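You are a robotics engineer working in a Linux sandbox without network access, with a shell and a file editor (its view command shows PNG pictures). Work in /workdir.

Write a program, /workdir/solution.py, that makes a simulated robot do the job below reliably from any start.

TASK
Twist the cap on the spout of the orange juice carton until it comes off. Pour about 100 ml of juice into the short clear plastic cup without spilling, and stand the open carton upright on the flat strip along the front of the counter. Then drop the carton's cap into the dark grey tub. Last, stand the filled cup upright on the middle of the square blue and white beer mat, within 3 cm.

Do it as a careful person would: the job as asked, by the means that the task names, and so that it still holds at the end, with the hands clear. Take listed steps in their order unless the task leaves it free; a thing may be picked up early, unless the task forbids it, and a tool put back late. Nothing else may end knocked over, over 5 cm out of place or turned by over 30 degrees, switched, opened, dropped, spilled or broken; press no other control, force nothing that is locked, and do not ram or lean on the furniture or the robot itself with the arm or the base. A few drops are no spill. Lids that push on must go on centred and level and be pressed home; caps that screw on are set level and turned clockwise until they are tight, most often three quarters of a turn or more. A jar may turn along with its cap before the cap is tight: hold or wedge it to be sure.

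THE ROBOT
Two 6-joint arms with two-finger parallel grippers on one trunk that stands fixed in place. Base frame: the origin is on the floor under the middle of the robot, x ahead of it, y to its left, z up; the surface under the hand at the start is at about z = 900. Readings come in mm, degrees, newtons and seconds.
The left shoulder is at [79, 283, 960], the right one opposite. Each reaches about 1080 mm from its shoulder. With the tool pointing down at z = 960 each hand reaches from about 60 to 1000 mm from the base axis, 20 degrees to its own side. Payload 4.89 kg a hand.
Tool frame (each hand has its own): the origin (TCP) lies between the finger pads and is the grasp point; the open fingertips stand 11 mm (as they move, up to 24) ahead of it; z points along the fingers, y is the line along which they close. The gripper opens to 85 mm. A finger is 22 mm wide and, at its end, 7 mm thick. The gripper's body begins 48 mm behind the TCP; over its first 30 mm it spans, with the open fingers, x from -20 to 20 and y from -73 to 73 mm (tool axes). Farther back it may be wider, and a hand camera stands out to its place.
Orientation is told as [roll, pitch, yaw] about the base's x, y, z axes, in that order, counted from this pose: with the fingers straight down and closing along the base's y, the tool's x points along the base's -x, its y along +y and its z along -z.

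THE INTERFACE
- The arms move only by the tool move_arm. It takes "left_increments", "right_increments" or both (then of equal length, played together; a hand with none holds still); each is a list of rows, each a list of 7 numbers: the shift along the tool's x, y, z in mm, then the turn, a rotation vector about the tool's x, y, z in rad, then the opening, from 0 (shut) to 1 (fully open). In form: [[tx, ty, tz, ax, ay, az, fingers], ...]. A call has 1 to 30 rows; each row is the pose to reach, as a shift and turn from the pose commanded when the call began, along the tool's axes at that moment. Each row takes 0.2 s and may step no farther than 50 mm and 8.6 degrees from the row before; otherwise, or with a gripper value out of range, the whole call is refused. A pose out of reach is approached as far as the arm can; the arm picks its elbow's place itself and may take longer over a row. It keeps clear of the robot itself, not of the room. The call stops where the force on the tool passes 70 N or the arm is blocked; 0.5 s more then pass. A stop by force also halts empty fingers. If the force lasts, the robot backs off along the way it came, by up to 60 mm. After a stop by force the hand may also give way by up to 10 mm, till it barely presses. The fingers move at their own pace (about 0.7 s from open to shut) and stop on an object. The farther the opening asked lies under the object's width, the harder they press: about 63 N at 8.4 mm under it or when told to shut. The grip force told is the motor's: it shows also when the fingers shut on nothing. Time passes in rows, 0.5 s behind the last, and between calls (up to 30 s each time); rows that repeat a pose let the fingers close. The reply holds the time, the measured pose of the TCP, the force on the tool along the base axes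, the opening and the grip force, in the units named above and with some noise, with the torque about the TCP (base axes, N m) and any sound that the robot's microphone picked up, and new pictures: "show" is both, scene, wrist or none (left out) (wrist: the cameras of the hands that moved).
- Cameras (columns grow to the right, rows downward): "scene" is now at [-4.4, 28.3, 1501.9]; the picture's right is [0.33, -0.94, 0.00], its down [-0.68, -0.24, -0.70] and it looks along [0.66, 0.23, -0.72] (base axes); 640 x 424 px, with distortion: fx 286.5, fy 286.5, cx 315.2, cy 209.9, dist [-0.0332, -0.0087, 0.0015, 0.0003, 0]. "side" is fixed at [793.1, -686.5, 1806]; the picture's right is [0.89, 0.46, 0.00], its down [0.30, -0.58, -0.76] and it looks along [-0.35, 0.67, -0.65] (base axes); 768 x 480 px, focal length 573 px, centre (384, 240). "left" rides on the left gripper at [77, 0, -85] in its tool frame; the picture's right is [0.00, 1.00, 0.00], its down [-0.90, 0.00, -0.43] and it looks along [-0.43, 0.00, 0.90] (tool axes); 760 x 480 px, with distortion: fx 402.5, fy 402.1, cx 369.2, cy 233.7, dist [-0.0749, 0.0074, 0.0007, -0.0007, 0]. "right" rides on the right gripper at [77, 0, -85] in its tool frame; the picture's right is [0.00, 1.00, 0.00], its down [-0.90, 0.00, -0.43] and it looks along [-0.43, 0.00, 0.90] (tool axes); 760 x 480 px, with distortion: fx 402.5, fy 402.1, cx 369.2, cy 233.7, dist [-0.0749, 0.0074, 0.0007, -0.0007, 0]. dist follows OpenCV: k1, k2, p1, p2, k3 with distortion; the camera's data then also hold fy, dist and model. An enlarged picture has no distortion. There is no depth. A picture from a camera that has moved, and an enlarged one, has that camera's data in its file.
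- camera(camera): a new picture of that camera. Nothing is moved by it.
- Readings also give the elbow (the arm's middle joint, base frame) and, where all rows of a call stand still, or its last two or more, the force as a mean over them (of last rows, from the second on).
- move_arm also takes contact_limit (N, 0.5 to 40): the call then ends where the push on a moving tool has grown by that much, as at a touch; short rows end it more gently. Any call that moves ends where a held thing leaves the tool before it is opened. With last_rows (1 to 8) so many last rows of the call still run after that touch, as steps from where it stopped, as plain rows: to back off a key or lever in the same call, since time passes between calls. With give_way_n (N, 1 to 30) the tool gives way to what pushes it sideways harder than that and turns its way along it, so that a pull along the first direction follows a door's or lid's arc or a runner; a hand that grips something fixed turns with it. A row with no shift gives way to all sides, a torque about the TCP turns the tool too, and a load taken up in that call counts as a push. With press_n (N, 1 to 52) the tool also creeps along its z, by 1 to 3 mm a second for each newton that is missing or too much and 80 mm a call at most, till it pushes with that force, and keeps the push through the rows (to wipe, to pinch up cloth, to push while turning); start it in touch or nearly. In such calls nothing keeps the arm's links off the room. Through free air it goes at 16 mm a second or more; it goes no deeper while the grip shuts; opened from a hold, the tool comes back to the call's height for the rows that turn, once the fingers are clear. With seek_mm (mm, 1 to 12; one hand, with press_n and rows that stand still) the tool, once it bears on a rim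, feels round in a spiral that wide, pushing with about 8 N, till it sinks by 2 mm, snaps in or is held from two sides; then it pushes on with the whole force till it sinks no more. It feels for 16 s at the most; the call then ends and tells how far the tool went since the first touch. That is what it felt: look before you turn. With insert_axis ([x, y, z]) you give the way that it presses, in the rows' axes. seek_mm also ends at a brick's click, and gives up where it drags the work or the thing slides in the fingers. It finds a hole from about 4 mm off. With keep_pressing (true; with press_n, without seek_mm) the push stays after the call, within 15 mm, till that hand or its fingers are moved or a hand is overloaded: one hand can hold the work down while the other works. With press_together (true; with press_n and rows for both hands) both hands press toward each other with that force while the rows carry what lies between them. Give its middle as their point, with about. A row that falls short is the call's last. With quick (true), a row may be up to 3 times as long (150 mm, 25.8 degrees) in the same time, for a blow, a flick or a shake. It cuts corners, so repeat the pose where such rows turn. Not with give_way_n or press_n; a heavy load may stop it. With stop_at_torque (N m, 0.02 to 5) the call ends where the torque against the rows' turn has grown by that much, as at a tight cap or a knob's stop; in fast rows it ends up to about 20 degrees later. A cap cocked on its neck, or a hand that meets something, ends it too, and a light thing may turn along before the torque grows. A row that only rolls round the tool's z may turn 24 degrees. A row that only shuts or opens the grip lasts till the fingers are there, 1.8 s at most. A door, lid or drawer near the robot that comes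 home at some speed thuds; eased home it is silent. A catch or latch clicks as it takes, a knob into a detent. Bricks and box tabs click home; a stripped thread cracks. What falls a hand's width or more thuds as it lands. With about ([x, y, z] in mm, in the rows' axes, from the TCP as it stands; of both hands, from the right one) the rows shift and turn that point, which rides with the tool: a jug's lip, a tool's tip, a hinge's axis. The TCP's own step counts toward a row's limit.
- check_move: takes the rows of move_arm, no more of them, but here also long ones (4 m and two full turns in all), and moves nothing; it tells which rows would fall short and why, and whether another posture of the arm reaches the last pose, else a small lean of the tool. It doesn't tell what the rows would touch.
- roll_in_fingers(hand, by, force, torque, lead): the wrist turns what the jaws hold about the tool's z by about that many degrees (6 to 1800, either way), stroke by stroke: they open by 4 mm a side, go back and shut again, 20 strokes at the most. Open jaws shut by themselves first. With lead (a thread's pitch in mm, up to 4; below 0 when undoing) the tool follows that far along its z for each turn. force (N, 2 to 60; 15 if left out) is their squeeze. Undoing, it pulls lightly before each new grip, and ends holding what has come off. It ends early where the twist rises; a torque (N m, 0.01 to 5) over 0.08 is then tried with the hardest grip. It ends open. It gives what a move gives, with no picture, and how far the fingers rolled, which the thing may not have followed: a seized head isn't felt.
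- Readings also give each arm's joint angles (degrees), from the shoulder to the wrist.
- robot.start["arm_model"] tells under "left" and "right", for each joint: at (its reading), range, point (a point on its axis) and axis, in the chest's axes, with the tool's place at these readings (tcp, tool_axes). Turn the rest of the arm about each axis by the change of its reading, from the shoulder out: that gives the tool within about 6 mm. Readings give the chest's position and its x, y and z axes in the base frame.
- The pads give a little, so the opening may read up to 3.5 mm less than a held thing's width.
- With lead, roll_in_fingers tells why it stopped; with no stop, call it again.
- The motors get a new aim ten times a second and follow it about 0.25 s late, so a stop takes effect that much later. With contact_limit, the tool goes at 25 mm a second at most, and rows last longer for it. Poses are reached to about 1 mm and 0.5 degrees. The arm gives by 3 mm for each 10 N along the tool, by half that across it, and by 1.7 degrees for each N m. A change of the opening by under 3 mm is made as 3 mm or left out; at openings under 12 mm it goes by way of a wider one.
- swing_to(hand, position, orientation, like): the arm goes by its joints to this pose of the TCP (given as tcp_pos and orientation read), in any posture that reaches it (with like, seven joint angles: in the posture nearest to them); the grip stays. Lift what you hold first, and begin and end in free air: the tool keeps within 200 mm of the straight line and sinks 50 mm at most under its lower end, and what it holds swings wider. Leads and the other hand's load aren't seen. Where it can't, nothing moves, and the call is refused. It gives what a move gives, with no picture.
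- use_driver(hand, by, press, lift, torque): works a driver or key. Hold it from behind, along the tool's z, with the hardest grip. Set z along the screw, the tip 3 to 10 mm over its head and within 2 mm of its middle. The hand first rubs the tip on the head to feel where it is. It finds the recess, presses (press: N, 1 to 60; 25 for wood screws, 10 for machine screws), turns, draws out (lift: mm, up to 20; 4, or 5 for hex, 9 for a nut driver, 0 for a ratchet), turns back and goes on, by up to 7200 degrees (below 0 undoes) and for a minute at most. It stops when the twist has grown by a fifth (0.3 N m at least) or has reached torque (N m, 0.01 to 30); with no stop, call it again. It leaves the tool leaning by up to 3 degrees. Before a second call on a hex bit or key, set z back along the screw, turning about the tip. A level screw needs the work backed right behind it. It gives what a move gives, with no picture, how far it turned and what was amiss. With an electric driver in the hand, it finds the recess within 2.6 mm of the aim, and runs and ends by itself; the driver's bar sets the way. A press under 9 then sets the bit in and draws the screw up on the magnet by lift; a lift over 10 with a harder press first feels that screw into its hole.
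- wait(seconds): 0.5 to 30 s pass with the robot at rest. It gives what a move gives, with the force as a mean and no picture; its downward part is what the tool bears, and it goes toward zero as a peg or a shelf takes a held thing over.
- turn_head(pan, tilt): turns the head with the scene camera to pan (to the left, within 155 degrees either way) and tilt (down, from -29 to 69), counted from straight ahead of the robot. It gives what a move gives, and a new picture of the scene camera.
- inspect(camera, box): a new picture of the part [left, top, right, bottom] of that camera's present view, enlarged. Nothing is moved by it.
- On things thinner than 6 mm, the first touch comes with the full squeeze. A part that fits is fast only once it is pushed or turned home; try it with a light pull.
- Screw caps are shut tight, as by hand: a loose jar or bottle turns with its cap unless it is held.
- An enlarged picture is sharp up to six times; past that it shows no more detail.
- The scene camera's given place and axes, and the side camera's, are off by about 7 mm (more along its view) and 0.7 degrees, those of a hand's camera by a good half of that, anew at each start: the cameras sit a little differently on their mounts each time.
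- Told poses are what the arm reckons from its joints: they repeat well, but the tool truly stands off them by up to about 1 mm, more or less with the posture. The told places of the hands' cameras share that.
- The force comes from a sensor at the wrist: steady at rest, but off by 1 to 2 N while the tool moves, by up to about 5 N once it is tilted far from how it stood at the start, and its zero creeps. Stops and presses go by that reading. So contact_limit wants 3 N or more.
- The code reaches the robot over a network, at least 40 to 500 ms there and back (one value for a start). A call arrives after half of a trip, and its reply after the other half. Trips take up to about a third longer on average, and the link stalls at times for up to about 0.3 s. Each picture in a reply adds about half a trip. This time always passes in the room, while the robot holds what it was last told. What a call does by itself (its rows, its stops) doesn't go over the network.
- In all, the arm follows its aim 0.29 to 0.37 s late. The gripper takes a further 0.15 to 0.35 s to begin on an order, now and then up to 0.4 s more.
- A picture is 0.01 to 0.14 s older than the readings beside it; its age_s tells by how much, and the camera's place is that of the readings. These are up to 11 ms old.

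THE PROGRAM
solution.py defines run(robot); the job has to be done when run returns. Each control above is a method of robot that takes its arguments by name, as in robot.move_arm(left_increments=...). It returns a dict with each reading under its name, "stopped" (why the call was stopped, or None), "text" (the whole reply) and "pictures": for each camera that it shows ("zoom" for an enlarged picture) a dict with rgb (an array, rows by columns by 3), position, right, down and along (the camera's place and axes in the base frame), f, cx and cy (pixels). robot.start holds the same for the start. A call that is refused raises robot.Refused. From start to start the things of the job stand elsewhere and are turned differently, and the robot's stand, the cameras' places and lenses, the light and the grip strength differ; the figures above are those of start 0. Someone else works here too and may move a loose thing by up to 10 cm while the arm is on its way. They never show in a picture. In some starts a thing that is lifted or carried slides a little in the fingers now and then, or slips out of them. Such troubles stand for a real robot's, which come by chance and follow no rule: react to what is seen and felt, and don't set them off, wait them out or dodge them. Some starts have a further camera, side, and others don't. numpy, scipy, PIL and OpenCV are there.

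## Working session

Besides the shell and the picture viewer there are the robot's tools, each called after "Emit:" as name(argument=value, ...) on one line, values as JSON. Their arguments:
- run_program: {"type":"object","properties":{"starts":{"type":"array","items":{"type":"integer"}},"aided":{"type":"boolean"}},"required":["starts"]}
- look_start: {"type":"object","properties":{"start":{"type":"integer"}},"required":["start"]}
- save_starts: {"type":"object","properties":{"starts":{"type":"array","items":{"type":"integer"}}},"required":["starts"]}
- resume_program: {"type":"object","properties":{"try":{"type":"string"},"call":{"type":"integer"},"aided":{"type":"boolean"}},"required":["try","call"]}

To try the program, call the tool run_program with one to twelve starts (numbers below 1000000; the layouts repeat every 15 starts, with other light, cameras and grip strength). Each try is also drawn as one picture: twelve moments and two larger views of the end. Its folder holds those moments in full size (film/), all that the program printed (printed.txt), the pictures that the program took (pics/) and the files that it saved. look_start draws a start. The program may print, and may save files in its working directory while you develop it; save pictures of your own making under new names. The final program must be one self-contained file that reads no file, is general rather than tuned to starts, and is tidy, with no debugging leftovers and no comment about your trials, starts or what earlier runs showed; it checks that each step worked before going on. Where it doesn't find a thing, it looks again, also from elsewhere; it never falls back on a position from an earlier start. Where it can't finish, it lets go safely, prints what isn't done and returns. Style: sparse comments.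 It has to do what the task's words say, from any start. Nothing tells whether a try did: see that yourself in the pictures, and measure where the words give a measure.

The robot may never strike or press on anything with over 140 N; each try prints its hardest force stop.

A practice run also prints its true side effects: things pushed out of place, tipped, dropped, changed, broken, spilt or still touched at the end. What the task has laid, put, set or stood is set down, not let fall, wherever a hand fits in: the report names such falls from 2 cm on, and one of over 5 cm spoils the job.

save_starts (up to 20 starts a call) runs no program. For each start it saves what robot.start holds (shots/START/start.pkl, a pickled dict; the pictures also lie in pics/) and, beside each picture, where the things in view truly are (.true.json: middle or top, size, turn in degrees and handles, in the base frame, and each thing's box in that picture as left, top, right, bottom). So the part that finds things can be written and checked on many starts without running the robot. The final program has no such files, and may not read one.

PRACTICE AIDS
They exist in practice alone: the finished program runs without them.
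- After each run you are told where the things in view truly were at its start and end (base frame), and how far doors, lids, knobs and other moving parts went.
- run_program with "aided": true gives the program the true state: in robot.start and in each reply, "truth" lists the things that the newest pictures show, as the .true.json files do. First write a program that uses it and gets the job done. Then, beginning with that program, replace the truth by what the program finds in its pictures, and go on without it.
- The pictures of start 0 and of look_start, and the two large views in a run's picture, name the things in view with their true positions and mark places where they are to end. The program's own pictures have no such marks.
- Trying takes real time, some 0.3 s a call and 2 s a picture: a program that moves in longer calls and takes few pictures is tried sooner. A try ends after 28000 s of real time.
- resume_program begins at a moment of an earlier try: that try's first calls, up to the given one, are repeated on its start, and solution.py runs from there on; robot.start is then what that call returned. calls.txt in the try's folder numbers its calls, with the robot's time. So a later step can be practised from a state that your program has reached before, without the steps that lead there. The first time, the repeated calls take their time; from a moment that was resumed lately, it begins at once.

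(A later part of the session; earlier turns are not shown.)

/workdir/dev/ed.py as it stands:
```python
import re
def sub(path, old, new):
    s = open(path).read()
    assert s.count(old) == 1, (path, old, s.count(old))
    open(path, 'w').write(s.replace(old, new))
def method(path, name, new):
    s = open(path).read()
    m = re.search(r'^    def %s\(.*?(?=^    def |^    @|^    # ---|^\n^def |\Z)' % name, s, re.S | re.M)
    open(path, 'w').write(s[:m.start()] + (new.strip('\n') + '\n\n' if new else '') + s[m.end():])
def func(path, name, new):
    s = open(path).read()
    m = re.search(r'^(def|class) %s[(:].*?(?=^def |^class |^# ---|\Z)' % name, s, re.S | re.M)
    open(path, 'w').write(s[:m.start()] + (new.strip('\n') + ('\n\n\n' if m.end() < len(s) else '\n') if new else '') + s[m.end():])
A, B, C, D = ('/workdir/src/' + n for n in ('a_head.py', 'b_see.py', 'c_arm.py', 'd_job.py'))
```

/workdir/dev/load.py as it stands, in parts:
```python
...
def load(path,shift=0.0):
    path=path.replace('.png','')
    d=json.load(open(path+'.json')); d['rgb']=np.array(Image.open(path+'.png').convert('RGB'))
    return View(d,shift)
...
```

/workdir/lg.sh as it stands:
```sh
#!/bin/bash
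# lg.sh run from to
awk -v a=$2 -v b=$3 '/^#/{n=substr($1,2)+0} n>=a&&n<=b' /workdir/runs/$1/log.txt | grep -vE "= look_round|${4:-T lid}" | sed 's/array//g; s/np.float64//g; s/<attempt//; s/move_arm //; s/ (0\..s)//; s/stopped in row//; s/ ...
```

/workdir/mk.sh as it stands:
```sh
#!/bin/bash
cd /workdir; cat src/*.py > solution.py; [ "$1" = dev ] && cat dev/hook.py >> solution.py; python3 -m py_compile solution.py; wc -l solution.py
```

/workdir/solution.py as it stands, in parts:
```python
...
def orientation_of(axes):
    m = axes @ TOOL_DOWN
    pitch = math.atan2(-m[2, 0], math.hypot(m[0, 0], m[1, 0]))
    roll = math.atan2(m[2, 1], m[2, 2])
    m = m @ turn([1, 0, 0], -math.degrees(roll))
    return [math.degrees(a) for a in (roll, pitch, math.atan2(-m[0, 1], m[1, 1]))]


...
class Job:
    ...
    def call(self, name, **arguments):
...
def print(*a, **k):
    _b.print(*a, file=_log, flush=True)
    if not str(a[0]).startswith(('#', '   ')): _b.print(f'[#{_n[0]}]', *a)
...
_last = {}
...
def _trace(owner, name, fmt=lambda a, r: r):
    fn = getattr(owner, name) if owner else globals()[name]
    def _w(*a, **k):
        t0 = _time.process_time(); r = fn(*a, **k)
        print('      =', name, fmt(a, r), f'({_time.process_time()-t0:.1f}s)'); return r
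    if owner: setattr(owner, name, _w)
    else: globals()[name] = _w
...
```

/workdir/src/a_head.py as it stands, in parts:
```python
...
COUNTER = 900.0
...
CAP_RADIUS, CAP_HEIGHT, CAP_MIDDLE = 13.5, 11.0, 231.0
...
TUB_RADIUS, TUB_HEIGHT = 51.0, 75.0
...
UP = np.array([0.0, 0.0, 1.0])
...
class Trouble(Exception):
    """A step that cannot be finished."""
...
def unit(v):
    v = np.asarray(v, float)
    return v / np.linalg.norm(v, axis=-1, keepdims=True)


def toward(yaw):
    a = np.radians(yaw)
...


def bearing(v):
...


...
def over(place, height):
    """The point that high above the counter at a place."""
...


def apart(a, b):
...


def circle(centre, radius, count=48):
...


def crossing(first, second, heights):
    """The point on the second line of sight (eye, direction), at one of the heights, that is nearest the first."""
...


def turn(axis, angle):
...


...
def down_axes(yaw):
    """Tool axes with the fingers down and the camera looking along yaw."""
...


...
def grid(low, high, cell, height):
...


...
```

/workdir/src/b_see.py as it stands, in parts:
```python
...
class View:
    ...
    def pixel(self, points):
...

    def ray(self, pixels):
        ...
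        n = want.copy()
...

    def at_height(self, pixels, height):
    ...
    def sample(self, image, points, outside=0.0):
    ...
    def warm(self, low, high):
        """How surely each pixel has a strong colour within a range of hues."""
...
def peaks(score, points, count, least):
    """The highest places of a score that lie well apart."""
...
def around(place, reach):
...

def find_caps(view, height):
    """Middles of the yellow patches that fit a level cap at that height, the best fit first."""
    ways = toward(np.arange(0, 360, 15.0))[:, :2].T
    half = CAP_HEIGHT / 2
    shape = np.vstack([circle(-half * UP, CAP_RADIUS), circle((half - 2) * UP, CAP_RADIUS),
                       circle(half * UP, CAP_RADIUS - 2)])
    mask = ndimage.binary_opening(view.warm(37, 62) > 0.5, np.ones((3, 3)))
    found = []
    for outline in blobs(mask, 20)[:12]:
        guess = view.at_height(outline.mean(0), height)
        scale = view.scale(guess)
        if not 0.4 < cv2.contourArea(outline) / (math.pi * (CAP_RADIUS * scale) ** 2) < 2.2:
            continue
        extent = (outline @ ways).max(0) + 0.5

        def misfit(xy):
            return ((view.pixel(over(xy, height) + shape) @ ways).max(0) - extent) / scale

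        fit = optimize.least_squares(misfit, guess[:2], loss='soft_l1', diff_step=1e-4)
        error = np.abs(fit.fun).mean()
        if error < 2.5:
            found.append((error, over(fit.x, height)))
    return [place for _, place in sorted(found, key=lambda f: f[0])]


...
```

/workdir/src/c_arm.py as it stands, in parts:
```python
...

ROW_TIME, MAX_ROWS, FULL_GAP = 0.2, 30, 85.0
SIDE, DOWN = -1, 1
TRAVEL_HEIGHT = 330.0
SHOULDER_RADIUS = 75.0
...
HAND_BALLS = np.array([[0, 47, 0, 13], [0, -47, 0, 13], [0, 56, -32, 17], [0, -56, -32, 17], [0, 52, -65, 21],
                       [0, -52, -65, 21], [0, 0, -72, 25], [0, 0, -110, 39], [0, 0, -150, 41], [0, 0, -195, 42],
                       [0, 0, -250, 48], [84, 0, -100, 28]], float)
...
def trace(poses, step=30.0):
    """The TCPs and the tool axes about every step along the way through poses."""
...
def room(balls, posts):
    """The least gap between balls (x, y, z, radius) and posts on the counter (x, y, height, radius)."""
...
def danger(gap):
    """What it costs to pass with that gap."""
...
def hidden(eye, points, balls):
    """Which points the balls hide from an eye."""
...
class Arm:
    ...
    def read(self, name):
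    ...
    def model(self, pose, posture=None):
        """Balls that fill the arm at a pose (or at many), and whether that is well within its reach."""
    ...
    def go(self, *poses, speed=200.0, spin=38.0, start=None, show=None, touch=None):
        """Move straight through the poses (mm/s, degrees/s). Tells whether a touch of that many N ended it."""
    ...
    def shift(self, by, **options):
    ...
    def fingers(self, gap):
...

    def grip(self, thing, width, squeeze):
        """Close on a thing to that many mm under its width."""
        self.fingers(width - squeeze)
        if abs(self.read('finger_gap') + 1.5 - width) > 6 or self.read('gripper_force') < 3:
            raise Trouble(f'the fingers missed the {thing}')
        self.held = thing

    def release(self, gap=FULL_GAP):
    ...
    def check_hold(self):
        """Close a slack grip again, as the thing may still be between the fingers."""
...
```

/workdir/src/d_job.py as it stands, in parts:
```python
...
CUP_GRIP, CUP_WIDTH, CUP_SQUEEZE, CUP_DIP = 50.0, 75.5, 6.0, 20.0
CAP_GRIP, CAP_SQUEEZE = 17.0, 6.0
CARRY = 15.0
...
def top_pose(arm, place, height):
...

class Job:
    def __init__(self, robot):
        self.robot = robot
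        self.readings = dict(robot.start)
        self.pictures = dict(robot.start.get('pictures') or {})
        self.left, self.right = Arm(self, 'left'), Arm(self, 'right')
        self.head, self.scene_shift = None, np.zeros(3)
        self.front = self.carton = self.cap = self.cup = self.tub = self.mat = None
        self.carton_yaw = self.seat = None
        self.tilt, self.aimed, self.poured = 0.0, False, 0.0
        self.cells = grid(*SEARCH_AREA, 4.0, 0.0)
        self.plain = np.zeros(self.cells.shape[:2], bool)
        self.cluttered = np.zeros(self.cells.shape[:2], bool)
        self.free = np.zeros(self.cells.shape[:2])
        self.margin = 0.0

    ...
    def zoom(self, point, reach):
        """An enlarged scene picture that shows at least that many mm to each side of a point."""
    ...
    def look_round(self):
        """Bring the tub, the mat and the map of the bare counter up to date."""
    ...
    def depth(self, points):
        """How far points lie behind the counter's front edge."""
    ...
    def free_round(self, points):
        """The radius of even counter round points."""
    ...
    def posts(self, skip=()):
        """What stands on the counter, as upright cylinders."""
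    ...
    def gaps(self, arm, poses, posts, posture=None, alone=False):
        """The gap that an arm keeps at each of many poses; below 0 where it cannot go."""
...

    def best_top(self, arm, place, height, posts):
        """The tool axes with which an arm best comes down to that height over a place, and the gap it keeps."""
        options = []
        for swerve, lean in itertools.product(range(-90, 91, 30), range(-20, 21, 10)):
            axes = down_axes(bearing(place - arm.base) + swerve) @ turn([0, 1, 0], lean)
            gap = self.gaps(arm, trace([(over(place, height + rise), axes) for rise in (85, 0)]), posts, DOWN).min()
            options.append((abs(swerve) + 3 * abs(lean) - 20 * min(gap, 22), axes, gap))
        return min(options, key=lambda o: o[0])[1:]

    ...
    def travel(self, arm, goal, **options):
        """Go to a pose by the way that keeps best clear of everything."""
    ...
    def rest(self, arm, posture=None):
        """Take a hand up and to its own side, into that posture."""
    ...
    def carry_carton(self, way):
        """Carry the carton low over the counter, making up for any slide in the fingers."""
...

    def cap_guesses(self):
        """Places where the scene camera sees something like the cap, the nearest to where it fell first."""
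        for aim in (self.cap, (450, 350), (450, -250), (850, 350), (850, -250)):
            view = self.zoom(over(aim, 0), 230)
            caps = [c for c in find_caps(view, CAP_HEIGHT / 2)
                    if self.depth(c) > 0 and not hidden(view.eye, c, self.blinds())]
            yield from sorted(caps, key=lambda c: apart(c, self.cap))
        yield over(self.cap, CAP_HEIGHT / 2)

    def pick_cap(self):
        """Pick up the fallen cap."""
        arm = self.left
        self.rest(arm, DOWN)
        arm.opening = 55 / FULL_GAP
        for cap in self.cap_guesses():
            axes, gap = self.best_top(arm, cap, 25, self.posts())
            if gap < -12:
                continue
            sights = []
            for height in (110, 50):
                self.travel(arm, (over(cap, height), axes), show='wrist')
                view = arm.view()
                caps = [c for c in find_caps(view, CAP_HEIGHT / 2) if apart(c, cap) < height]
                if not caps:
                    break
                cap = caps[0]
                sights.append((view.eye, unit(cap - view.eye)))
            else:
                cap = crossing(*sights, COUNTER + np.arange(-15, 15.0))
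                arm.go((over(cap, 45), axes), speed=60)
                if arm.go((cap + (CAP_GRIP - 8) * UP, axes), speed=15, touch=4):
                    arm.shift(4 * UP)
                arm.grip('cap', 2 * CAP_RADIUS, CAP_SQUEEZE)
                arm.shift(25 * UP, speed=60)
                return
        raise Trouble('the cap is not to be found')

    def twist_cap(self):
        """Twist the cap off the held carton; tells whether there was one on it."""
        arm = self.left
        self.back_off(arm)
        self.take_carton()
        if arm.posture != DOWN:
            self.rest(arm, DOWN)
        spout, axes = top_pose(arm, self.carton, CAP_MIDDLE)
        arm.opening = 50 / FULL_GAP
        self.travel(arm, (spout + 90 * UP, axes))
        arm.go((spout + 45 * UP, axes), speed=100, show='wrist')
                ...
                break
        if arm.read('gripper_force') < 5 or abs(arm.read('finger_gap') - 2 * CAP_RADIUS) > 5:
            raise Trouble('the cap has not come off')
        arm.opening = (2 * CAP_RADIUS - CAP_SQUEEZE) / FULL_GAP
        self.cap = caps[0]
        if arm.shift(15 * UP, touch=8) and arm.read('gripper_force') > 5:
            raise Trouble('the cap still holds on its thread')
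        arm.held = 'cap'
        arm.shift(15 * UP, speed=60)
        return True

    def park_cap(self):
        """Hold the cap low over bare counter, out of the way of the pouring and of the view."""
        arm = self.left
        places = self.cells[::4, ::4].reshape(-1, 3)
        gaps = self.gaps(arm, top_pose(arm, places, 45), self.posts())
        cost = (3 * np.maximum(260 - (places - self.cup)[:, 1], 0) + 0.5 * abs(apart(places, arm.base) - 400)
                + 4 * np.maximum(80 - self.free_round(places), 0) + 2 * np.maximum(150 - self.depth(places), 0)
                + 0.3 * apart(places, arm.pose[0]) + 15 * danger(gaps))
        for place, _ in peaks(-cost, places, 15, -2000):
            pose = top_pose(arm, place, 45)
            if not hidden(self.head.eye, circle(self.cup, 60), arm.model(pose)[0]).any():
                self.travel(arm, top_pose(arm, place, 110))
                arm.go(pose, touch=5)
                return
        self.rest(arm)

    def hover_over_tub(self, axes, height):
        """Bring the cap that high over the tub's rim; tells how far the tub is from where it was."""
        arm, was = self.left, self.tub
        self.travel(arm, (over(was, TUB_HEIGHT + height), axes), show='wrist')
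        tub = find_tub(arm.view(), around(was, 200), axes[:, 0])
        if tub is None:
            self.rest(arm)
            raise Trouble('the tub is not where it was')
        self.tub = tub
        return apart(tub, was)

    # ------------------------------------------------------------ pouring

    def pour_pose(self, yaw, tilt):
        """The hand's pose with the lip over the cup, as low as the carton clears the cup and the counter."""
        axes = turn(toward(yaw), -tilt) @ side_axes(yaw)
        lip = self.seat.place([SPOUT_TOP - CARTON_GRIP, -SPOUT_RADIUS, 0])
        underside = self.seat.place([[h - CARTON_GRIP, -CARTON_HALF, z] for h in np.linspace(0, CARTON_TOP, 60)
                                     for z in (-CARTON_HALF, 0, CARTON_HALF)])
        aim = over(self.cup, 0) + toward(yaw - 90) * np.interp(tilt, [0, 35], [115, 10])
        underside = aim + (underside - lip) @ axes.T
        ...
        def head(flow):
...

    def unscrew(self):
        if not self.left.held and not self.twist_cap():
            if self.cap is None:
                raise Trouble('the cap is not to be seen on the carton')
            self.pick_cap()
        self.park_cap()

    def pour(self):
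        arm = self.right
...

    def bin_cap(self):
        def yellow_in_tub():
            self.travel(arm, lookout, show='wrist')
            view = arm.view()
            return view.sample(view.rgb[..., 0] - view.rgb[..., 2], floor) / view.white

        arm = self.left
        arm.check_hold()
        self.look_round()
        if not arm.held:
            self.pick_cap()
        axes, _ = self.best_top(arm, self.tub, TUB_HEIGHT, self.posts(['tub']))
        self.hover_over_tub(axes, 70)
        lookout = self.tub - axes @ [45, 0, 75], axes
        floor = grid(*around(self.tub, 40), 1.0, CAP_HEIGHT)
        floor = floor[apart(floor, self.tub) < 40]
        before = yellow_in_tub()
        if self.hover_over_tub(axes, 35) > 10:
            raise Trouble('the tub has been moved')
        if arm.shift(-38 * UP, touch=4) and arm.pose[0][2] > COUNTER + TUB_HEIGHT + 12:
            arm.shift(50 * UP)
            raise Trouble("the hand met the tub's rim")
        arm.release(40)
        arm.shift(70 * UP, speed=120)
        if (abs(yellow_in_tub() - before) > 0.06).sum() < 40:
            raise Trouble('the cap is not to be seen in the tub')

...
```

View /tmp/m.png

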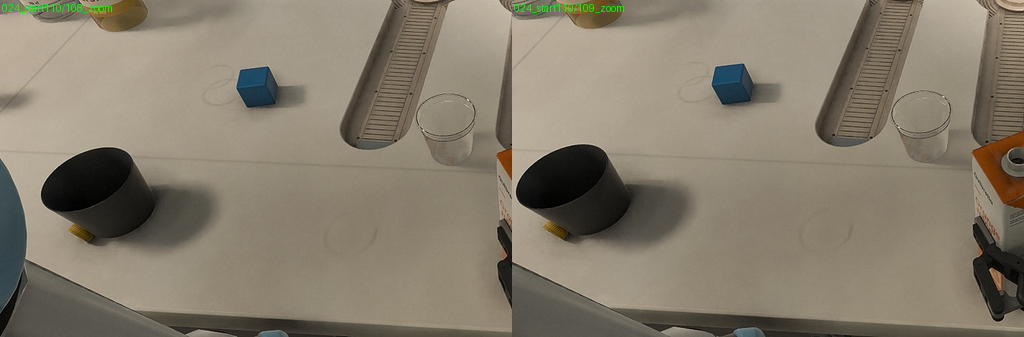

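```bash
cd /workdir && cat > /tmp/e.py <<'EOF'
exec(open('dev/ed.py').read())
func(B, 'find_caps', '''
def yellow_patches(view):
    """Outlines of the patches of the cap's colour, the largest first."""
    mask = ndimage.binary_opening(view.warm(37, 62) > 0.5, np.ones((3, 3)))
    found, _ = cv2.findContours(mask.astype(np.uint8), cv2.RETR_EXTERNAL, cv2.CHAIN_APPROX_NONE)
    found = sorted((c for c in found if cv2.contourArea(c) >= 20), key=cv2.contourArea, reverse=True)
    return [c[:, 0].astype(np.float32) for c in found[:12]]


def find_caps(view, height):
    """Middles of the yellow patches that fit a level cap at that height, the best fit first."""
    ways = toward(np.arange(0, 360, 15.0))[:, :2].T
    half = CAP_HEIGHT / 2
    shape = np.vstack([circle(-half * UP, CAP_RADIUS), circle((half - 2) * UP, CAP_RADIUS),
                       circle(half * UP, CAP_RADIUS - 2)])
    found = []
    for outline in yellow_patches(view):
        guess = view.at_height(outline.mean(0), height)
        scale = view.scale(guess)
        if not 0.4 < cv2.contourArea(outline) / (math.pi * (CAP_RADIUS * scale) ** 2) < 2.2:
            continue
        extent = (outline @ ways).max(0) + 0.5

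        def misfit(xy):
            return ((view.pixel(over(xy, height) + shape) @ ways).max(0) - extent) / scale

        fit = optimize.least_squares(misfit, guess[:2], loss='soft_l1', diff_step=1e-4)
        error = np.abs(fit.fun).mean()
        if error < 2.5:
            found.append((error, over(fit.x, height)))
    return [place for _, place in sorted(found, key=lambda f: f[0])]


def find_fallen_caps(view):
    """Middles of the lone yellow patches that may be the cap on the counter, flat or on its edge."""
    found = []
    for outline in yellow_patches(view):
        middle, radius = cv2.minEnclosingCircle(outline)
        place = view.at_height(middle, CAP_HEIGHT - 2)
        size = np.linalg.norm(np.cross(view.ray(outline), place - view.eye), axis=1).max()
        if (0.7 < size / CAP_RADIUS < 1.4 and cv2.contourArea(outline) > 0.7 * radius ** 2
                and np.median(view.sample(view.warm(8, 62), circle(place, 2 * CAP_RADIUS))) < 0.3):
            found.append(place)
    return found
''')
func(B, 'blobs', '')
method(D, 'best_top', '''
    def best_top(self, arm, point, posts):
        """The tool axes with which an arm best comes down on a point and sees it, and the gap that it keeps."""
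        options = []
        for swerve, lean in itertools.product(range(-150, 151, 30), range(-30, 31, 10)):
            axes = down_axes(bearing(point - arm.base) + swerve) @ turn([0, 1, 0], lean)
            gap = self.gaps(arm, trace([short_of(point, axes, 85), (point, axes)]), posts, DOWN).min()
            sight = np.linspace(point, point + axes @ HAND_BALLS[-1, :3], 8) @ np.eye(3, 4)
            blind = (room(sight[:, None], posts) <= 0).sum()
            options.append((abs(swerve) + 3 * abs(lean) - 20 * min(gap, 22) + 60 * blind, axes, gap))
        return min(options, key=lambda o: o[0])[1:]
''')
sub(D, '''class Job:
''', '''def short_of(point, axes, distance):
    return point - distance * axes[:, 2], axes


class Job:
''')
method(D, 'cap_guesses', '''
    def cap_views(self):
        """Views of the counter for finding the fallen cap, by the head and from above by the left hand."""
        arm = self.left
        for aim in (self.cap, (450, 350), (450, -250), (850, 350), (850, -250)):
            self.rest(arm, DOWN)
            yield self.zoom(over(aim, 0), 230)
        for aim in ((450, 600), (700, 500), (700, 150), (450, 200)):
            self.travel(arm, top_pose(arm, over(aim, 0), TRAVEL_HEIGHT), show='wrist')
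            yield arm.view()

    def close_in_on_cap(self, cap, axes):
        """The fallen cap's exact middle, from two ever closer looks; None if it isn't there."""
        arm, sights = self.left, []
        for distance in (105, 50):
            self.travel(arm, short_of(cap, axes, distance), show='wrist')
            view = arm.view()
            caps = [c for c in find_fallen_caps(view) if apart(c, cap) < distance / 2]
            if not caps:
                return None
            cap = caps[0]
            sights.append((view.eye, unit(cap - view.eye)))
        return crossing(*sights, COUNTER + np.arange(-15, 18.0))
''')
method(D, 'pick_cap', '''
    def pick_cap(self):
        """Pick up the fallen cap; tells whether it was found within reach."""
        arm = self.left
        for view in self.cap_views():
            caps = [c for c in find_fallen_caps(view) if self.depth(c) > 0 and apart(c, self.tub) > 30]
            for guess in sorted(caps, key=lambda c: apart(c, self.cap)):
                axes, gap = self.best_top(arm, over(guess, 20), self.posts())
                arm.opening = 55 / FULL_GAP
                cap = self.close_in_on_cap(guess, axes) if gap > -12 else None
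                if cap is None:
                    continue
                arm.go(short_of(cap, axes, 40), speed=60)
                if arm.go(short_of(cap, axes, CAP_GRIP - 8), speed=15, touch=4):
                    arm.shift(4 * UP)
                arm.grip('cap', CAP_HEIGHT, CAP_SQUEEZE, widest=2 * CAP_RADIUS)
                arm.shift(-25 * axes[:, 2], speed=60)
                return True
        self.rest(arm)
        return False
''')
sub(C, '''    def grip(self, thing, width, squeeze):
        """Close on a thing to that many mm under its width."""
        self.fingers(width - squeeze)
        if abs(self.read('finger_gap') + 1.5 - width) > 6 or self.read('gripper_force') < 3:
''', '''    def grip(self, thing, width, squeeze, widest=0.0):
        """Close on a thing to that many mm under its least width."""
        self.fingers(width - squeeze)
        if not width - 7.5 < self.read('finger_gap') < max(width, widest) + 4.5 or self.read('gripper_force') < 3:
''')
sub(D, '''        """Twist the cap off the held carton; tells whether there was one on it."""
''', '''        """Twist the cap off the held carton, unless it has fallen off."""
''')
sub(D, '''        if not caps:
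            return False
        arm.go((caps[0] + 35 * UP, axes), speed=60)
        arm.go((caps[0] + CAP_GRIP * UP, axes), touch=5)
        if arm.pose[0][2] > caps[0][2] + CAP_GRIP + 4:
''', '''        if not caps:
            if self.cap is None:
                raise Trouble('the cap is not to be seen on the carton')
            return
        self.cap = caps[0]
        arm.go((self.cap + 35 * UP, axes), speed=60)
        arm.go((self.cap + CAP_GRIP * UP, axes), touch=5)
        if arm.pose[0][2] > self.cap[2] + CAP_GRIP + 4:
''')
sub(D, '''FULL_GAP
        self.cap = caps[0]
''', '''FULL_GAP
''')
sub(D, '''        arm.shift(15 * UP, speed=60)
        return True
''', '''        arm.shift(15 * UP, speed=60)
''')
method(D, 'park_cap', '''
    def park_cap(self):
        """Take the cap down and carry it low to bare counter, out of the way of the pouring and of the view."""
        arm = self.left
        places = self.cells[::4, ::4].reshape(-1, 3)
        risk = (4 * np.maximum(80 - self.free_round(places), 0) + 2 * np.maximum(150 - self.depth(places), 0)
                + 15 * danger(self.gaps(arm, top_pose(arm, places, CAP_PARK), self.posts())))
        if arm.pose[0][2] > COUNTER + CAP_CARRY:
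            beside = places[np.argmin(risk + 3 * apart(places, arm.pose[0]))]
            self.travel(arm, top_pose(arm, beside, CAP_CARRY))
        cost = (risk + 3 * np.maximum(260 - (places - self.cup)[:, 1], 0) + 0.5 * abs(apart(places, arm.base) - 400)
                + 0.3 * apart(places, arm.pose[0]))
        for place, _ in peaks(-cost, places, 15, -2000):
            pose = top_pose(arm, place, CAP_PARK)
            if not hidden(self.head.eye, circle(self.cup, 60), arm.model(pose)[0]).any():
                self.travel(arm, top_pose(arm, place, CAP_CARRY), speed=120)
                arm.go(pose, touch=5)
                return
        self.rest(arm)
''')
sub(D, "CAP_GRIP, CAP_SQUEEZE = 17.0, 6.0", "CAP_GRIP, CAP_SQUEEZE, CAP_CARRY, CAP_PARK = 17.0, 6.0, 80.0, 45.0")
method(D, 'unscrew', '''
    def unscrew(self):
        if not self.opened:
            self.twist_cap()
            self.opened = True
        if self.left.held or self.pick_cap():
            self.park_cap()
''')
sub(D, '''        self.carton_yaw = self.seat = None
        self.tilt, self.aimed, self.poured = 0.0, False, 0.0
''', '''        self.carton_yaw = self.seat = self.lookout = self.tub_before = None
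        self.opened, self.aimed, self.tilt, self.poured = False, False, 0.0, 0.0
''')
sub(D, '''    # ------------------------------------------------------------ pouring
''', '''    def tub_floor(self):
        """How yellow each square mm of the tub's floor looks from over its rim."""
        self.travel(self.left, self.lookout, show='wrist')
        view, floor = self.left.view(), grid(*around((0, 0), 40), 1.0, CAP_HEIGHT)
        floor = floor[apart(floor, (0, 0)) < 40] + self.tub * (1 - UP)
        return view.sample(view.rgb[..., 0] - view.rgb[..., 2], floor) / view.white

    def cap_in_tub(self):
        return self.tub_before is not None and (abs(self.tub_floor() - self.tub_before) > 0.06).sum() > 120

    # ------------------------------------------------------------ pouring
''')
method(D, 'bin_cap', '''
    def bin_cap(self):
        arm = self.left
        arm.check_hold()
        if not arm.held and self.cap_in_tub():
            return
        self.tub_before = None
        self.look_round()
        if not arm.held and not self.pick_cap():
            raise Trouble('the cap is not to be found')
        axes, _ = self.best_top(arm, self.tub, self.posts(['tub']))
        self.hover_over_tub(axes, 70)
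        self.lookout = self.tub - axes @ [45, 0, 75], axes
        self.tub_before = self.tub_floor()
        if self.hover_over_tub(axes, 35) > 10:
            raise Trouble('the tub has been moved')
        if arm.shift(-38 * UP, touch=4) and arm.pose[0][2] > COUNTER + TUB_HEIGHT + 12:
            arm.shift(50 * UP)
            raise Trouble("the hand met the tub's rim")
        arm.release(40)
        arm.shift(70 * UP, speed=120)
        if not self.cap_in_tub():
            raise Trouble('the cap is not to be seen in the tub')
''')
EOF
cp -r src /tmp/src_024; python3 /tmp/e.py && ./mk.sh dev; ls dev; grep -n "left the tool" runs/024_start110/calls.txt | cut -c1-200; sed -n 76,86p runs/024_start110/calls.txt | cut -c1-150; grep -E "mount_error|find_front|find_tub|find_mat" runs/024_start110/log.txt | head -8
```

```text
1672 solution.py
arm.py
ba.py
base.py
cam.py
e1.py
e2.py
e3.py
e4.py
e5.py
ed.py
hook.py
lib.py
load.py
reach.py
seat2.py
seat3.py
t_seat.py
util.py
weigh.py
76 183.9 s roll_in_fingers
77 185.4 s move_arm
78 186.7 s move_arm
79 187.2 s check_move
80 191.3 s move_arm
81 192.8 s move_arm
82 193.1 s check_move
83 196.3 s move_arm
84 197.8 s move_arm
85 198.2 s check_move
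86 202.6 s move_arm
      = mount_error [0.1 2.6 4. ] (0.2s)
      = mount_error [ 1.7  1.5 -4.4] (0.1s)
      = find_front (array([227.9,  -8. , 900. ]), array([ 1., -0.,  0.])) (0.0s)
      = find_tub [358. 542. 975.] (0.4s)
      = find_mat [394. -84. 902.] (1.1s)
      = find_tub [358. 542. 975.] (0.4s)
      = find_mat [394. -84. 902.] (1.0s)
      = find_tub [370. 566. 975.] (0.3s)
```

```bash
cd /workdir && python3 - <<'EOF'
import pickle
st=pickle.load(open('shots/5/start.pkl','rb'))
open('dev/res1.py','w').write(f'''
_trace(None, 'find_fallen_caps')
_trace(Job, 'best_top', lambda a, r: (np.round(orientation_of(r[0])), r[1]))
_trace(Job, 'close_in_on_cap')
_trace(Job, 'tub_floor', lambda a, r: a[0].tub_before is not None and (abs(r - a[0].tub_before) > 0.06).sum())
def run(robot):
    robot.start.setdefault('arm_model', {st['arm_model']!r})
    job = Job(robot)
    job.left.mount = np.array([0.1, 2.6, 4.0]); job.left.opening = 21/85
    job.front = (np.array([227.9, -8., 900.]), np.array([1., 0, 0]))
    job.carton = job.right.pose[0]; job.cup = np.array([502., 138, 975]); job.cap = job.left.pose[0]; job.opened = True
    job.rest(job.left)
    job.look_round()
    job.unscrew()
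    job.bin_cap()
''')
EOF
./mk.sh dev; cat dev/res1.py >> solution.py
```

```text
1672 solution.py
```

Emit:
resume_program(try="024_start110", call=81, aided=true)

```text
start 110: the program crashed; ended at 172 s after 0 calls; force stops 0; side effects: juice is still touched; picture: runs/025_start110/film.png
truly, at the start (base frame, mm): juice carton middle [463.0, 182.0, 1016.0], turned 97.0 degrees; plastic cup middle [944.0, 248.0, 933.0], turned -90.0 degrees; counter front strip top [360.0, -300.0, 900.0], turned -90.0 degrees; lid middle [463.0, 182.0, 1131.0], turned 97.0 degrees; scrap tub middle [366.0, 571.0, 938.0], turned 116.0 degrees; beer mat middle [400.0, -84.0, 901.0], turned 36.0 degrees; small block middle [596.0, 460.0, 922.0], turned -76.0 degrees; crown cap middle [355.0, 554.0, 907.0], turned 116.0 degrees; crown cap middle [386.0, 570.0, 907.0], turned 116.0 degrees
truly, at the end (base frame, mm): juice carton middle [274.0, -44.0, 1016.0], turned 30.0 degrees; plastic cup middle [503.0, 139.0, 938.0], turned -111.0 degrees; counter front strip top [360.0, -300.0, 900.0], turned -90.0 degrees; lid middle [274.0, -44.0, 1131.0], turned 30.0 degrees; scrap tub middle [366.0, 571.0, 938.0], turned 116.0 degrees; beer mat middle [400.0, -84.0, 901.0], turned 36.0 degrees; second lane key middle [254.0, 21.0, 775.0], slid to -0.0 (shut 0.0, open 5.0); first lane key middle [254.0, 262.0, 775.0], slid to -0.0 (shut 0.0, open 5.0)
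truly, parts that move: sugar syrup pump slides from 0 (shut) to 13 (open) mm: -0 at the start, -0 to -0 on the way, -0 at the end; first lane key slides from 0 (shut) to 5 (open) mm: -0 at the start, -0 to -0 on the way, -0 at the end; second lane key slides from 0 (shut) to 5 (open) mm: -0 at the start, -0 to -0 on the way, -0 at the end; third lane key slides from 0 (shut) to 5 (open) mm: -0 at the start, -0 to -0 on the way, -0 at the end; first cup carrier slides from 0 (shut) to 395 (open) mm: 0 at the start, 0 to 0 on the way, 0 at the end; second cup carrier slides from 0 (shut) to 368 (open) mm: 0 at the start, 0 to 0 on the way, 0 at the end; third cup carrier slides from 0 (shut) to 318 (open) mm: 0 at the start, 0 to 0 on the way, 0 at the end
Traceback (most recent call last):
  File "solution.py", line 1684, in run
    job.rest(job.left)
    ~~~~~~~~^^^^^^^^^^
  File "solution.py", line 1001, in rest
    self.back_off(arm)
    ~~~~~~~~~~~~~^^^^^
  File "solution.py", line 984, in back_off
    near = room(np.array([[*tcp, 0]]), self.posts()) < 25
                                       ~~~~~~~~~~^^
  File "solution.py", line 916, in posts
    others = others[apart(others, place + 25 * toward(bearing(place - self.head.eye))) > 110]
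                                                                      ^^^^^^^^^^^^^
AttributeError: 'NoneType' object has no attribute 'eye'
```

```bash
cd /workdir && ./lg.sh 024_start110 11 36 'find_tub|find_mat' | cut -c1-150; for r in runs/024*; do echo $r $(grep -c "carry_carton.*STOP" $r/log.txt) $(grep -c "carry_carton" $r/log.txt); done | tr '\n' ' '
```

```text
#11 34.6 fingers<turn_carton<take_carton r [462.5, 179.7, 1104.2] F[0.56, 0.42, -0.06] g67.2/13.5
#12 37.7 turn_carton<take_carton<ready_carton r [461.9, 180.0, 1104.1] F[0.3, 1.0, -0.3] g67.2/13.2
#13 39.6 fingers<release<turn_carton r [461.9, 180.0, 1104.1] F[0.01, 0.72, -0.39] g84.8/0.0
#14 41.1 fingers<release<back_off r [461.9, 180.0, 1104.1] F[-0.02, 0.66, -0.36] g84.8/0.1
#15 42.8 back_off<rest<turn_carton r [461.9, 180.1, 1174.3] F[0.1, 0.8, -0.6] g84.8/0.1
#16 47.1 travel<rest<turn_carton r [477.9, -450.3, 1270.1] F[0.2, 0.2, -0.4] g84.8/0.0
#17 51.4 swing_to swing<rest<turn_carton r [589.7, -460.4, 1250.5] F[-0.4, 2.4, -0.9] g84.8/0.1
#18 51.4 camera scene<search<take_carton
      = find_carton (([ 447.5,  166.2, 1122.5]), (57.75))
#19 56.0 travel<take_carton<ready_carton r [400.2, 91.3, 1199.4] F[-0.3, 2.9, -2.0] g84.8/0.0
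      = find_carton (([ 464.5,  183. , 1122.5]), (57.0))
#20 58.3 take_carton<ready_carton r [421.4, 116.2, 1025.3] F[-0.6, 3.1, -1.6] g84.8/0.0
      = find_carton (([ 447.5,  166.5, 1122.5]), (57.75))
#21 62.6 take_carton<ready_carton r [464.3, 183.0, 1024.8] F[-1.2, 2.7, -1.8] g84.8/0.0
#22 64.5 fingers<take_carton<ready_carton r [464.2, 183.0, 1024.8] F[-0.79, 2.81, -1.92] g70.9/0.0
#23 66.4 fingers<grip<take_carton r [464.0, 182.8, 1024.8] F[-0.88, 2.72, -1.79] g66.8/39.8
#24 66.4 camera view<take_carton<ready_carton
#25 66.4 camera scene<look_round<ready_carton
      = update (([0., 0., 0.]), True)
      = __init__ None
      = best [[464, 183, 57], [427, 159, 58], [413, 120, 57], [380, 80, 57], [340, 40, 48], [300, 0, 30]]
#26 70.8 carry_carton<bench_carton<ready_carton r [464.8, 182.7, 1040.1] F[-0.8, 3.6, -9.4] g66.8/40.2
      = update (([-0.1, -0.1, -0.2]), True)
#27 74.7 carry_carton<bench_carton<ready_carton r [423.3, 147.6, 1040.6] F[-1.2, 3.0, -9.0] g66.8/39.8 STOP  5 (right hand): touch
      = update (([-4.9, -1.6,  7.9]), True)
#28 76.8 carry_carton<bench_carton<ready_carton r [423.2, 148.2, 1044.1] F[-0.6, 2.8, -8.4] g66.8/40.3
      = update (([-4.8, -1.6,  7.9]), True)
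#29 83.7 carry_carton<bench_carton<ready_carton r [391.9, 94.0, 1043.8] F[0.2, 3.2, -8.7] g66.8/40.3
      = update (([-4.9, -1.5,  7.9]), True)
#30 88.7 carry_carton<bench_carton<ready_carton r [324.7, 24.0, 1046.2] F[-0.1, 2.9, -8.9] g66.8/40.0
      = update (([-4.7, -1.6,  7.9]), True)
#31 91.0 carry_carton<bench_carton<ready_carton r [301.3, 1.1, 1044.1] F[0.0, 3.2, -8.8] g66.8/40.1
      = update (([-5.2, -1.3,  7.9]), True)
#32 94.4 lower_carton<bench_carton<ready_carton r [301.7, 1.6, 1029.1] F[-0.1, 3.2, -6.2] g66.8/39.6 STOP  12 (right hand): touch
      = update (([-5.1, -1.3,  7.8]), True)
#33 96.3 fingers<release<lower_carton r [302.0, 0.7, 1028.9] F[-0.58, 2.73, -2.35] g75.1/0.1
#34 96.3 camera view<carton_slid<bench_carton
      = update (([-3.4, -0.7,  8.9]), True)
#35 98.3 bench_carton<ready_carton r [300.6, 0.7, 1025.2] F[-0.9, 3.0, -1.3] g75.1/0.1
#36 100.4 fingers<grip<bench_carton r [300.3, 0.9, 1025.4] F[-1.4, 3.19, -1.36] g66.8/40.1
runs/024_start100 0 17 runs/024_start101 1 15 runs/024_start102 0 15 runs/024_start103 1 20 runs/024_start104 0 18 runs/024_start105 0 17 runs/024_start106 0 13 runs/024_start107 1 22 runs/024_start108 2 19 runs/024_start109 0 14 runs/024_start110 1 6 runs/024_start111 0 12 
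```

```bash
cd /workdir && cat > dev/inj1.py <<'EOF'

_trace(None, 'find_fallen_caps')
_trace(Job, 'best_top', lambda a, r: (np.round(orientation_of(r[0])), r[1]))
_trace(Job, 'close_in_on_cap')
_trace(Job, 'tub_floor', lambda a, r: a[0].tub_before is not None and (abs(r - a[0].tub_before) > 0.06).sum())
_once = set()
def _first(k):
    if k in _once: return False
    _once.add(k); print('inject', k); return True
_search = Job.search
def _s(self, name, finder):
    r = _search(self, name, finder)
    if 'carton' in name and self.mat is not None and _first('carton moved'):
        return r[0] + [-30, 70, 0], r[1] + 20
    return r
Job.search = _s
_cg = Job.cup_guesses
def _g(self):
    for g in _cg(self):
        yield g + [-40, 70, 0] if _first('cup moved') else g
Job.cup_guesses = _g
_hv = Job.hover_over_tub
def _h(self, *a):
    if _first('tub moved'): self.tub = self.tub + [70, -50, 0]
    return _hv(self, *a)
Job.hover_over_tub = _h
_cc = Job.carry_cup
def _c(self, arm, way):
    if 'tub moved' in _once and 'stood' not in _once:
        _first('mat moved')
        way = np.vstack([way, way[-1] + [20, 70, 0]]); self.mat = over(way[-1], 2)
        self.look_round = lambda: None
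    return _cc(self, arm, way)
Job.carry_cup = _c
_sc = Job.stand_cup
def _t(self, arm):
    if 'mat moved' in _once and _first('stood'): del self.look_round
    return _sc(self, arm)
Job.stand_cup = _t
_drops = [0]
def _pour(self):
    arm = self.left
    while _drops[0] < 4:
        if arm.held:
            k = _drops[0]; _drops[0] += 1
            place, h = [(self.tub + [100, -70, 0], 260), (self.tub + [72, 20, 0], 120), (np.array([640., 300, 0]), 200), (self.carton + [20, 130, 0], 270)][k]
            self.travel(arm, top_pose(arm, place, h))
            arm.release(45); self.call('wait', seconds=2)
            print('dropped', k, place[:2].round(), 'picked', self.pick_cap(), _last.get('lid'))
        elif not self.pick_cap():
            print('lost'); break
    self.unscrew()
Job.pour = _pour
EOF
./mk.sh dev; cat dev/inj1.py >> solution.py
```

```text
1672 solution.py
```

Emit:
run_program(starts=[31,34,110], aided=true)

```text
start 31: the program ran to its end; ended at 458 s after 239 calls; force stops 0; side effects: juice/cap was dropped, not set down; picture: runs/026_start31/film.png
truly, at the start (base frame, mm): juice carton middle [483.0, 145.0, 1016.0], turned 53.0 degrees; plastic cup middle [994.0, 248.0, 933.0], turned -90.0 degrees; counter front strip top [410.0, -300.0, 900.0], turned -90.0 degrees; lid middle [483.0, 145.0, 1131.0], turned 53.0 degrees; scrap tub middle [375.0, 563.0, 938.0], turned -152.0 degrees; beer mat middle [328.0, -134.0, 901.0], turned -124.0 degrees
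truly, at the end (base frame, mm): juice carton middle [381.0, -623.0, 1016.0], turned -72.0 degrees; plastic cup middle [329.0, -139.0, 940.0], turned -149.0 degrees; counter front strip top [410.0, -300.0, 900.0], turned -90.0 degrees; lid middle [368.0, 589.0, 924.0], turned -62.0 degrees; scrap tub middle [375.0, 563.0, 938.0], turned -152.0 degrees; beer mat middle [328.0, -134.0, 901.0], turned -124.0 degrees; small block middle [666.0, 460.0, 922.0], turned -76.0 degrees; sugar syrup pump middle [822.0, 800.0, 1115.0], slid to -0.0 (shut 0.0, open 13.0)
truly, parts that move: sugar syrup pump slides from 0 (shut) to 13 (open) mm: -0 at the start, -0 to -0 on the way, -0 at the end; second lane key slides from 0 (shut) to 5 (open) mm: -0 at the start, -0 to -0 on the way, -0 at the end; first lane key slides from 0 (shut) to 5 (open) mm: -0 at the start, -0 to -0 on the way, -0 at the end; third lane key slides from 0 (shut) to 5 (open) mm: -0 at the start, -0 to -0 on the way, -0 at the end; first cup carrier slides from 0 (shut) to 395 (open) mm: 0 at the start, 0 to 0 on the way, 0 at the end; second cup carrier slides from 0 (shut) to 368 (open) mm: 0 at the start, 0 to 0 on the way, 0 at the end; third cup carrier slides from 0 (shut) to 318 (open) mm: 0 at the start, 0 to 0 on the way, 0 at the end; main switch turns from 0 (shut) to 90 (open) degrees: 0 at the start, 0 to 0 on the way, 0 at the end
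[#8] inject carton moved
[#9] Trying to take hold of the carton: the carton does not stand where it was.
[#36] inject cup moved
[#48] Trying to fetch the cup: the cup is not to be found.
[#95] dropped 0 [474. 494.] picked True ([513.0, 405.0, 931.0], -99.0, 0)
[#107] dropped 1 [446. 584.] picked True ([454.0, 587.0, 930.0], -78.0, 0)
[#119] dropped 2 [640. 300.] picked True ([632.0, 274.0, 908.0], 55.0, 179)
[#131] dropped 3 [440. 110.] picked True ([460.0, 129.0, 931.0], 58.0, 180)
[#152] inject tub moved
[#154] Trying to drop the cap into the tub: the tub is not where it was.
[#171] inject mat moved
[#178] inject stood
[#183] Trying to stand the cup on the mat: the cup stands 78 mm off the middle of the mat.
[#199] The cup stands 7 mm from the middle of the mat.
[#199] Done.

start 34: the program ran to its end; ended at 432 s after 270 calls; force stops 0; side effects: sugar syrup was pushed out of place; picture: runs/026_start34/film.png
truly, at the start (base frame, mm): juice carton middle [515.0, 163.0, 1016.0], turned 39.0 degrees; plastic cup middle [994.0, 248.0, 933.0], turned -90.0 degrees; counter front strip top [410.0, -300.0, 900.0], turned -90.0 degrees; lid middle [515.0, 163.0, 1131.0], turned 39.0 degrees; scrap tub middle [504.0, 504.0, 938.0], turned -15.0 degrees; beer mat middle [434.0, -129.0, 901.0], turned -80.0 degrees
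truly, at the end (base frame, mm): 
truly, parts that move: sugar syrup pump slides from 0 (shut) to 13 (open) mm: -0 at the start, -0 to 0.9 on the way, -0 at the end; second lane key slides from 0 (shut) to 5 (open) mm: -0 at the start, -0 to -0 on the way, -0 at the end; first lane key slides from 0 (shut) to 5 (open) mm: -0 at the start, -0 to -0 on the way, -0 at the end; third lane key slides from 0 (shut) to 5 (open) mm: -0 at the start, -0 to -0 on the way, -0 at the end; first cup carrier slides from 0 (shut) to 395 (open) mm: 0 at the start, 0 to 0 on the way, 0 at the end; second cup carrier slides from 0 (shut) to 368 (open) mm: 0 at the start, 0 to 0 on the way, 0 at the end; third cup carrier slides from 0 (shut) to 318 (open) mm: 0 at the start, 0 to 0 on the way, 0 at the end; main switch turns from 0 (shut) to 90 (open) degrees: 0 at the start, 0 to 0 on the way, 0 at the end
[#6] inject carton moved
[#7] Trying to take hold of the carton: the carton does not stand where it was.
[#35] inject cup moved
[#76] dropped 0 [606. 430.] picked True ([609.0, 429.0, 930.0], -77.0, 0)
[#90] dropped 1 [578. 520.] picked False ([560.0, 518.0, 905.0], -160.0, 180)
[#98] Trying to pour the juice: the left arm fell short (None).
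[#99] Trying to pour the juice: the left arm fell short (None).
[#109] lost
[#144] Trying to drop the cap into the tub: the cap is not to be found.
[#155] Trying to drop the cap into the tub: the cap is not to be found.
[#166] Trying to drop the cap into the tub: the cap is not to be found.
[#177] Trying to drop the cap into the tub: the cap is not to be found.
[#188] Trying to drop the cap into the tub: the cap is not to be found.
[#201] Trying to drop the cap into the tub: the fingers missed the cap.
[#204] Not done: drop the cap into the tub; stand the cup on the mat

start 110: the program ran to its end; ended at 478 s after 225 calls; force stops 0; side effects: none; picture: runs/026_start110/film.png
truly, at the start (base frame, mm): juice carton middle [463.0, 182.0, 1016.0], turned 97.0 degrees; plastic cup middle [944.0, 248.0, 933.0], turned -90.0 degrees; counter front strip top [360.0, -300.0, 900.0], turned -90.0 degrees; lid middle [463.0, 182.0, 1131.0], turned 97.0 degrees; scrap tub middle [366.0, 571.0, 938.0], turned 116.0 degrees; beer mat middle [400.0, -84.0, 901.0], turned 36.0 degrees; small block middle [596.0, 460.0, 922.0], turned -76.0 degrees; crown cap middle [355.0, 554.0, 907.0], turned 116.0 degrees; crown cap middle [386.0, 570.0, 907.0], turned 116.0 degrees
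truly, at the end (base frame, mm): juice carton middle [381.0, -219.0, 1016.0], turned -8.0 degrees; plastic cup middle [404.0, -86.0, 940.0], turned -137.0 degrees; counter front strip top [360.0, -300.0, 900.0], turned -90.0 degrees; lid middle [340.0, 569.0, 913.0], turned 8.0 degrees; scrap tub middle [366.0, 571.0, 938.0], turned 116.0 degrees; beer mat middle [400.0, -84.0, 901.0], turned 36.0 degrees; small block middle [596.0, 460.0, 922.0], turned -76.0 degrees; sugar syrup pump middle [772.0, 800.0, 1115.0], slid to -0.0 (shut 0.0, open 13.0)
truly, parts that move: sugar syrup pump slides from 0 (shut) to 13 (open) mm: -0 at the start, -0 to -0 on the way, -0 at the end; first lane key slides from 0 (shut) to 5 (open) mm: -0 at the start, -0 to -0 on the way, -0 at the end; second lane key slides from 0 (shut) to 5 (open) mm: -0 at the start, -0 to -0 on the way, -0 at the end; third lane key slides from 0 (shut) to 5 (open) mm: -0 at the start, -0 to -0 on the way, -0 at the end; first cup carrier slides from 0 (shut) to 395 (open) mm: 0 at the start, 0 to 0 on the way, 0 at the end; second cup carrier slides from 0 (shut) to 368 (open) mm: 0 at the start, 0 to 0 on the way, 0 at the end; third cup carrier slides from 0 (shut) to 318 (open) mm: 0 at the start, 0 to 0 on the way, 0 at the end; fourth lane key slides from 0 (shut) to 5 (open) mm: -0 at the start, -0 to -0 on the way, -0 at the end
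[#6] inject carton moved
[#8] Trying to take hold of the carton: the carton does not stand where it was.
[#50] inject cup moved
[#90] dropped 0 [470. 496.] picked True ([470.0, 496.0, 930.0], -68.0, 0)
[#102] dropped 1 [442. 586.] picked True ([450.0, 586.0, 929.0], -58.0, 0)
[#114] dropped 2 [640. 300.] picked True ([801.0, 156.0, 931.0], 12.0, 180)
[#126] dropped 3 [320. 131.] picked True ([316.0, 128.0, 930.0], -16.0, 179)
[#143] inject tub moved
[#159] inject mat moved
[#165] inject stood
[#170] Trying to stand the cup on the mat: the cup stands 77 mm off the middle of the mat.
[#186] The cup stands 3 mm from the middle of the mat.
[#186] Done.
```

```bash
cd /workdir && ./lg.sh 026_start34 79 99 'T juice|T plastic' | cut -c1-140; echo; ./lg.sh 026_start31 156 164 'T juice|T plastic' | cut -c1-140; grep -h "= tub_floor" runs/026*/log.txt | tr '\n' ' '
```

```text
#79 215.0 wait _pour r [439.7, -0.6, 1025.0] F[-1.99, -0.67, 0.04] g66.0/54.9
#80 217.6 travel<rest<cap_views l [480.6, 449.8, 1269.8] F[-0.1, -0.1, -0.4] g45.6/0.0
#81 217.6 inspect zoom<cap_views<pick_cap
      = find_fallen_caps []
#82 217.6 inspect zoom<cap_views<pick_cap
      = find_fallen_caps []
#83 217.6 inspect zoom<cap_views<pick_cap
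      = find_fallen_caps []
#84 217.6 inspect zoom<cap_views<pick_cap
      = find_fallen_caps []
#85 217.6 inspect zoom<cap_views<pick_cap
      = find_fallen_caps []
#86 221.5 travel<cap_views<pick_cap l [449.5, 599.5, 1229.9] F[-0.2, -0.1, -0.3] g45.6/0.1
      = find_fallen_caps [([521.9, 500.7, 909. ])]
#87 224.3 travel<cap_views<pick_cap l [700.8, 499.7, 1228.4] F[-0.1, 0.3, -0.2] g45.6/0.1
      = find_fallen_caps []
#88 227.5 travel<cap_views<pick_cap l [699.0, 150.5, 1230.2] F[-0.4, 0.0, -0.2] g45.6/0.0
      = find_fallen_caps []
#89 230.2 travel<cap_views<pick_cap l [450.0, 199.8, 1229.5] F[-0.1, 0.0, 0.0] g45.6/0.0
      = find_fallen_caps [([523.4, 497.1, 909. ])]
#90 232.9 travel<rest<pick_cap l [480.5, 450.8, 1270.9] F[-0.2, -0.4, -0.1] g45.6/0.1
dropped 1 [578. 520.] picked False ([560.0, 518.0, 905.0], -160.0, 180)
#91 232.9 inspect zoom<cap_views<pick_cap
      = find_fallen_caps []
#92 232.9 inspect zoom<cap_views<pick_cap
      = find_fallen_caps []
#93 232.9 inspect zoom<cap_views<pick_cap
      = find_fallen_caps []
#94 232.9 inspect zoom<cap_views<pick_cap
      = find_fallen_caps []
#95 232.9 inspect zoom<cap_views<pick_cap
      = find_fallen_caps []
#96 236.8 travel<cap_views<pick_cap l [450.5, 599.5, 1230.8] F[-0.1, -0.2, -0.2] g45.6/0.1
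      = find_fallen_caps [([525. , 499.6, 909. ])]
#97 239.8 travel<cap_views<pick_cap l [701.0, 501.4, 1229.8] F[-0.6, -0.1, -0.2] g45.6/0.0
      = find_fallen_caps [([899.1, 820.9, 909. ])]
      = best_top (([  0., -10.,  26.]), (3.4788821176644085))
#98 243.5 travel<close_in_on_cap<pick_cap l [880.3, 807.4, 1037.5] F[-4.3, -20.0, 35.5] g57.6/6.1
Trying to pour the juice: the left arm fell short (None).
#99 247.8 travel<rest<cap_views l [473.8, 476.8, 1262.4] F[0.1, -0.3, -0.1] g55.6/0.1
Trying to pour the juice: the left arm fell short (None).

#156 359.0 travel<hover_over_tub<_h l [377.2, 569.2, 1045.1] F[0.5, 0.1, 0.0] g27.2/58.1
      T lid [378.0, 570.0, 1026.0] 119.0 180
      = find_tub [372. 560. 975.]
#157 360.5 travel<tub_floor<bin_cap l [413.2, 578.9, 1050.8] F[-0.2, 0.2, -0.2] g27.2/57.3
      T lid [415.0, 580.0, 1032.0] 119.0 180
      = tub_floor False
#158 362.1 travel<hover_over_tub<_h l [371.8, 560.6, 1009.4] F[0.9, 0.2, 0.3] g27.2/58.1
      T lid [373.0, 561.0, 991.0] 119.0 180
      = find_tub [374. 562. 975.]
#159 364.6 bin_cap l [371.7, 560.8, 972.0] F[0.5, 0.3, 0.1] g27.2/57.8
      T lid [373.0, 562.0, 953.0] 119.0 180
#160 366.5 fingers<release<bin_cap l [371.7, 560.8, 972.1] F[0.48, 0.28, -0.11] g39.6/0.0
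      T lid [367.0, 589.0, 924.0] -59.0 87
#161 368.0 bin_cap l [371.5, 560.6, 1041.5] F[-0.1, 0.5, -0.2] g39.6/0.3
      T lid [368.0, 589.0, 924.0] -62.0 90
#162 369.4 travel<tub_floor<cap_in_tub l [413.5, 579.6, 1049.6] F[-0.2, 0.4, 0.9] g39.6/0.0
      = tub_floor 693
#163 372.0 travel<rest<serve_cup l [479.0, 449.7, 1270.7] F[0.0, 0.4, 0.3] g39.6/0.0
#164 372.0 camera scene<look_round<serve_cup
      = find_tub [378. 570. 975.]
      = find_mat [ 326. -130.  902.] (1.0s)
      = tub_floor False (0.1s)       = tub_floor 1056 (0.0s)       = tub_floor False (0.1s)       = tub_floor 693 (0.1s) 
```

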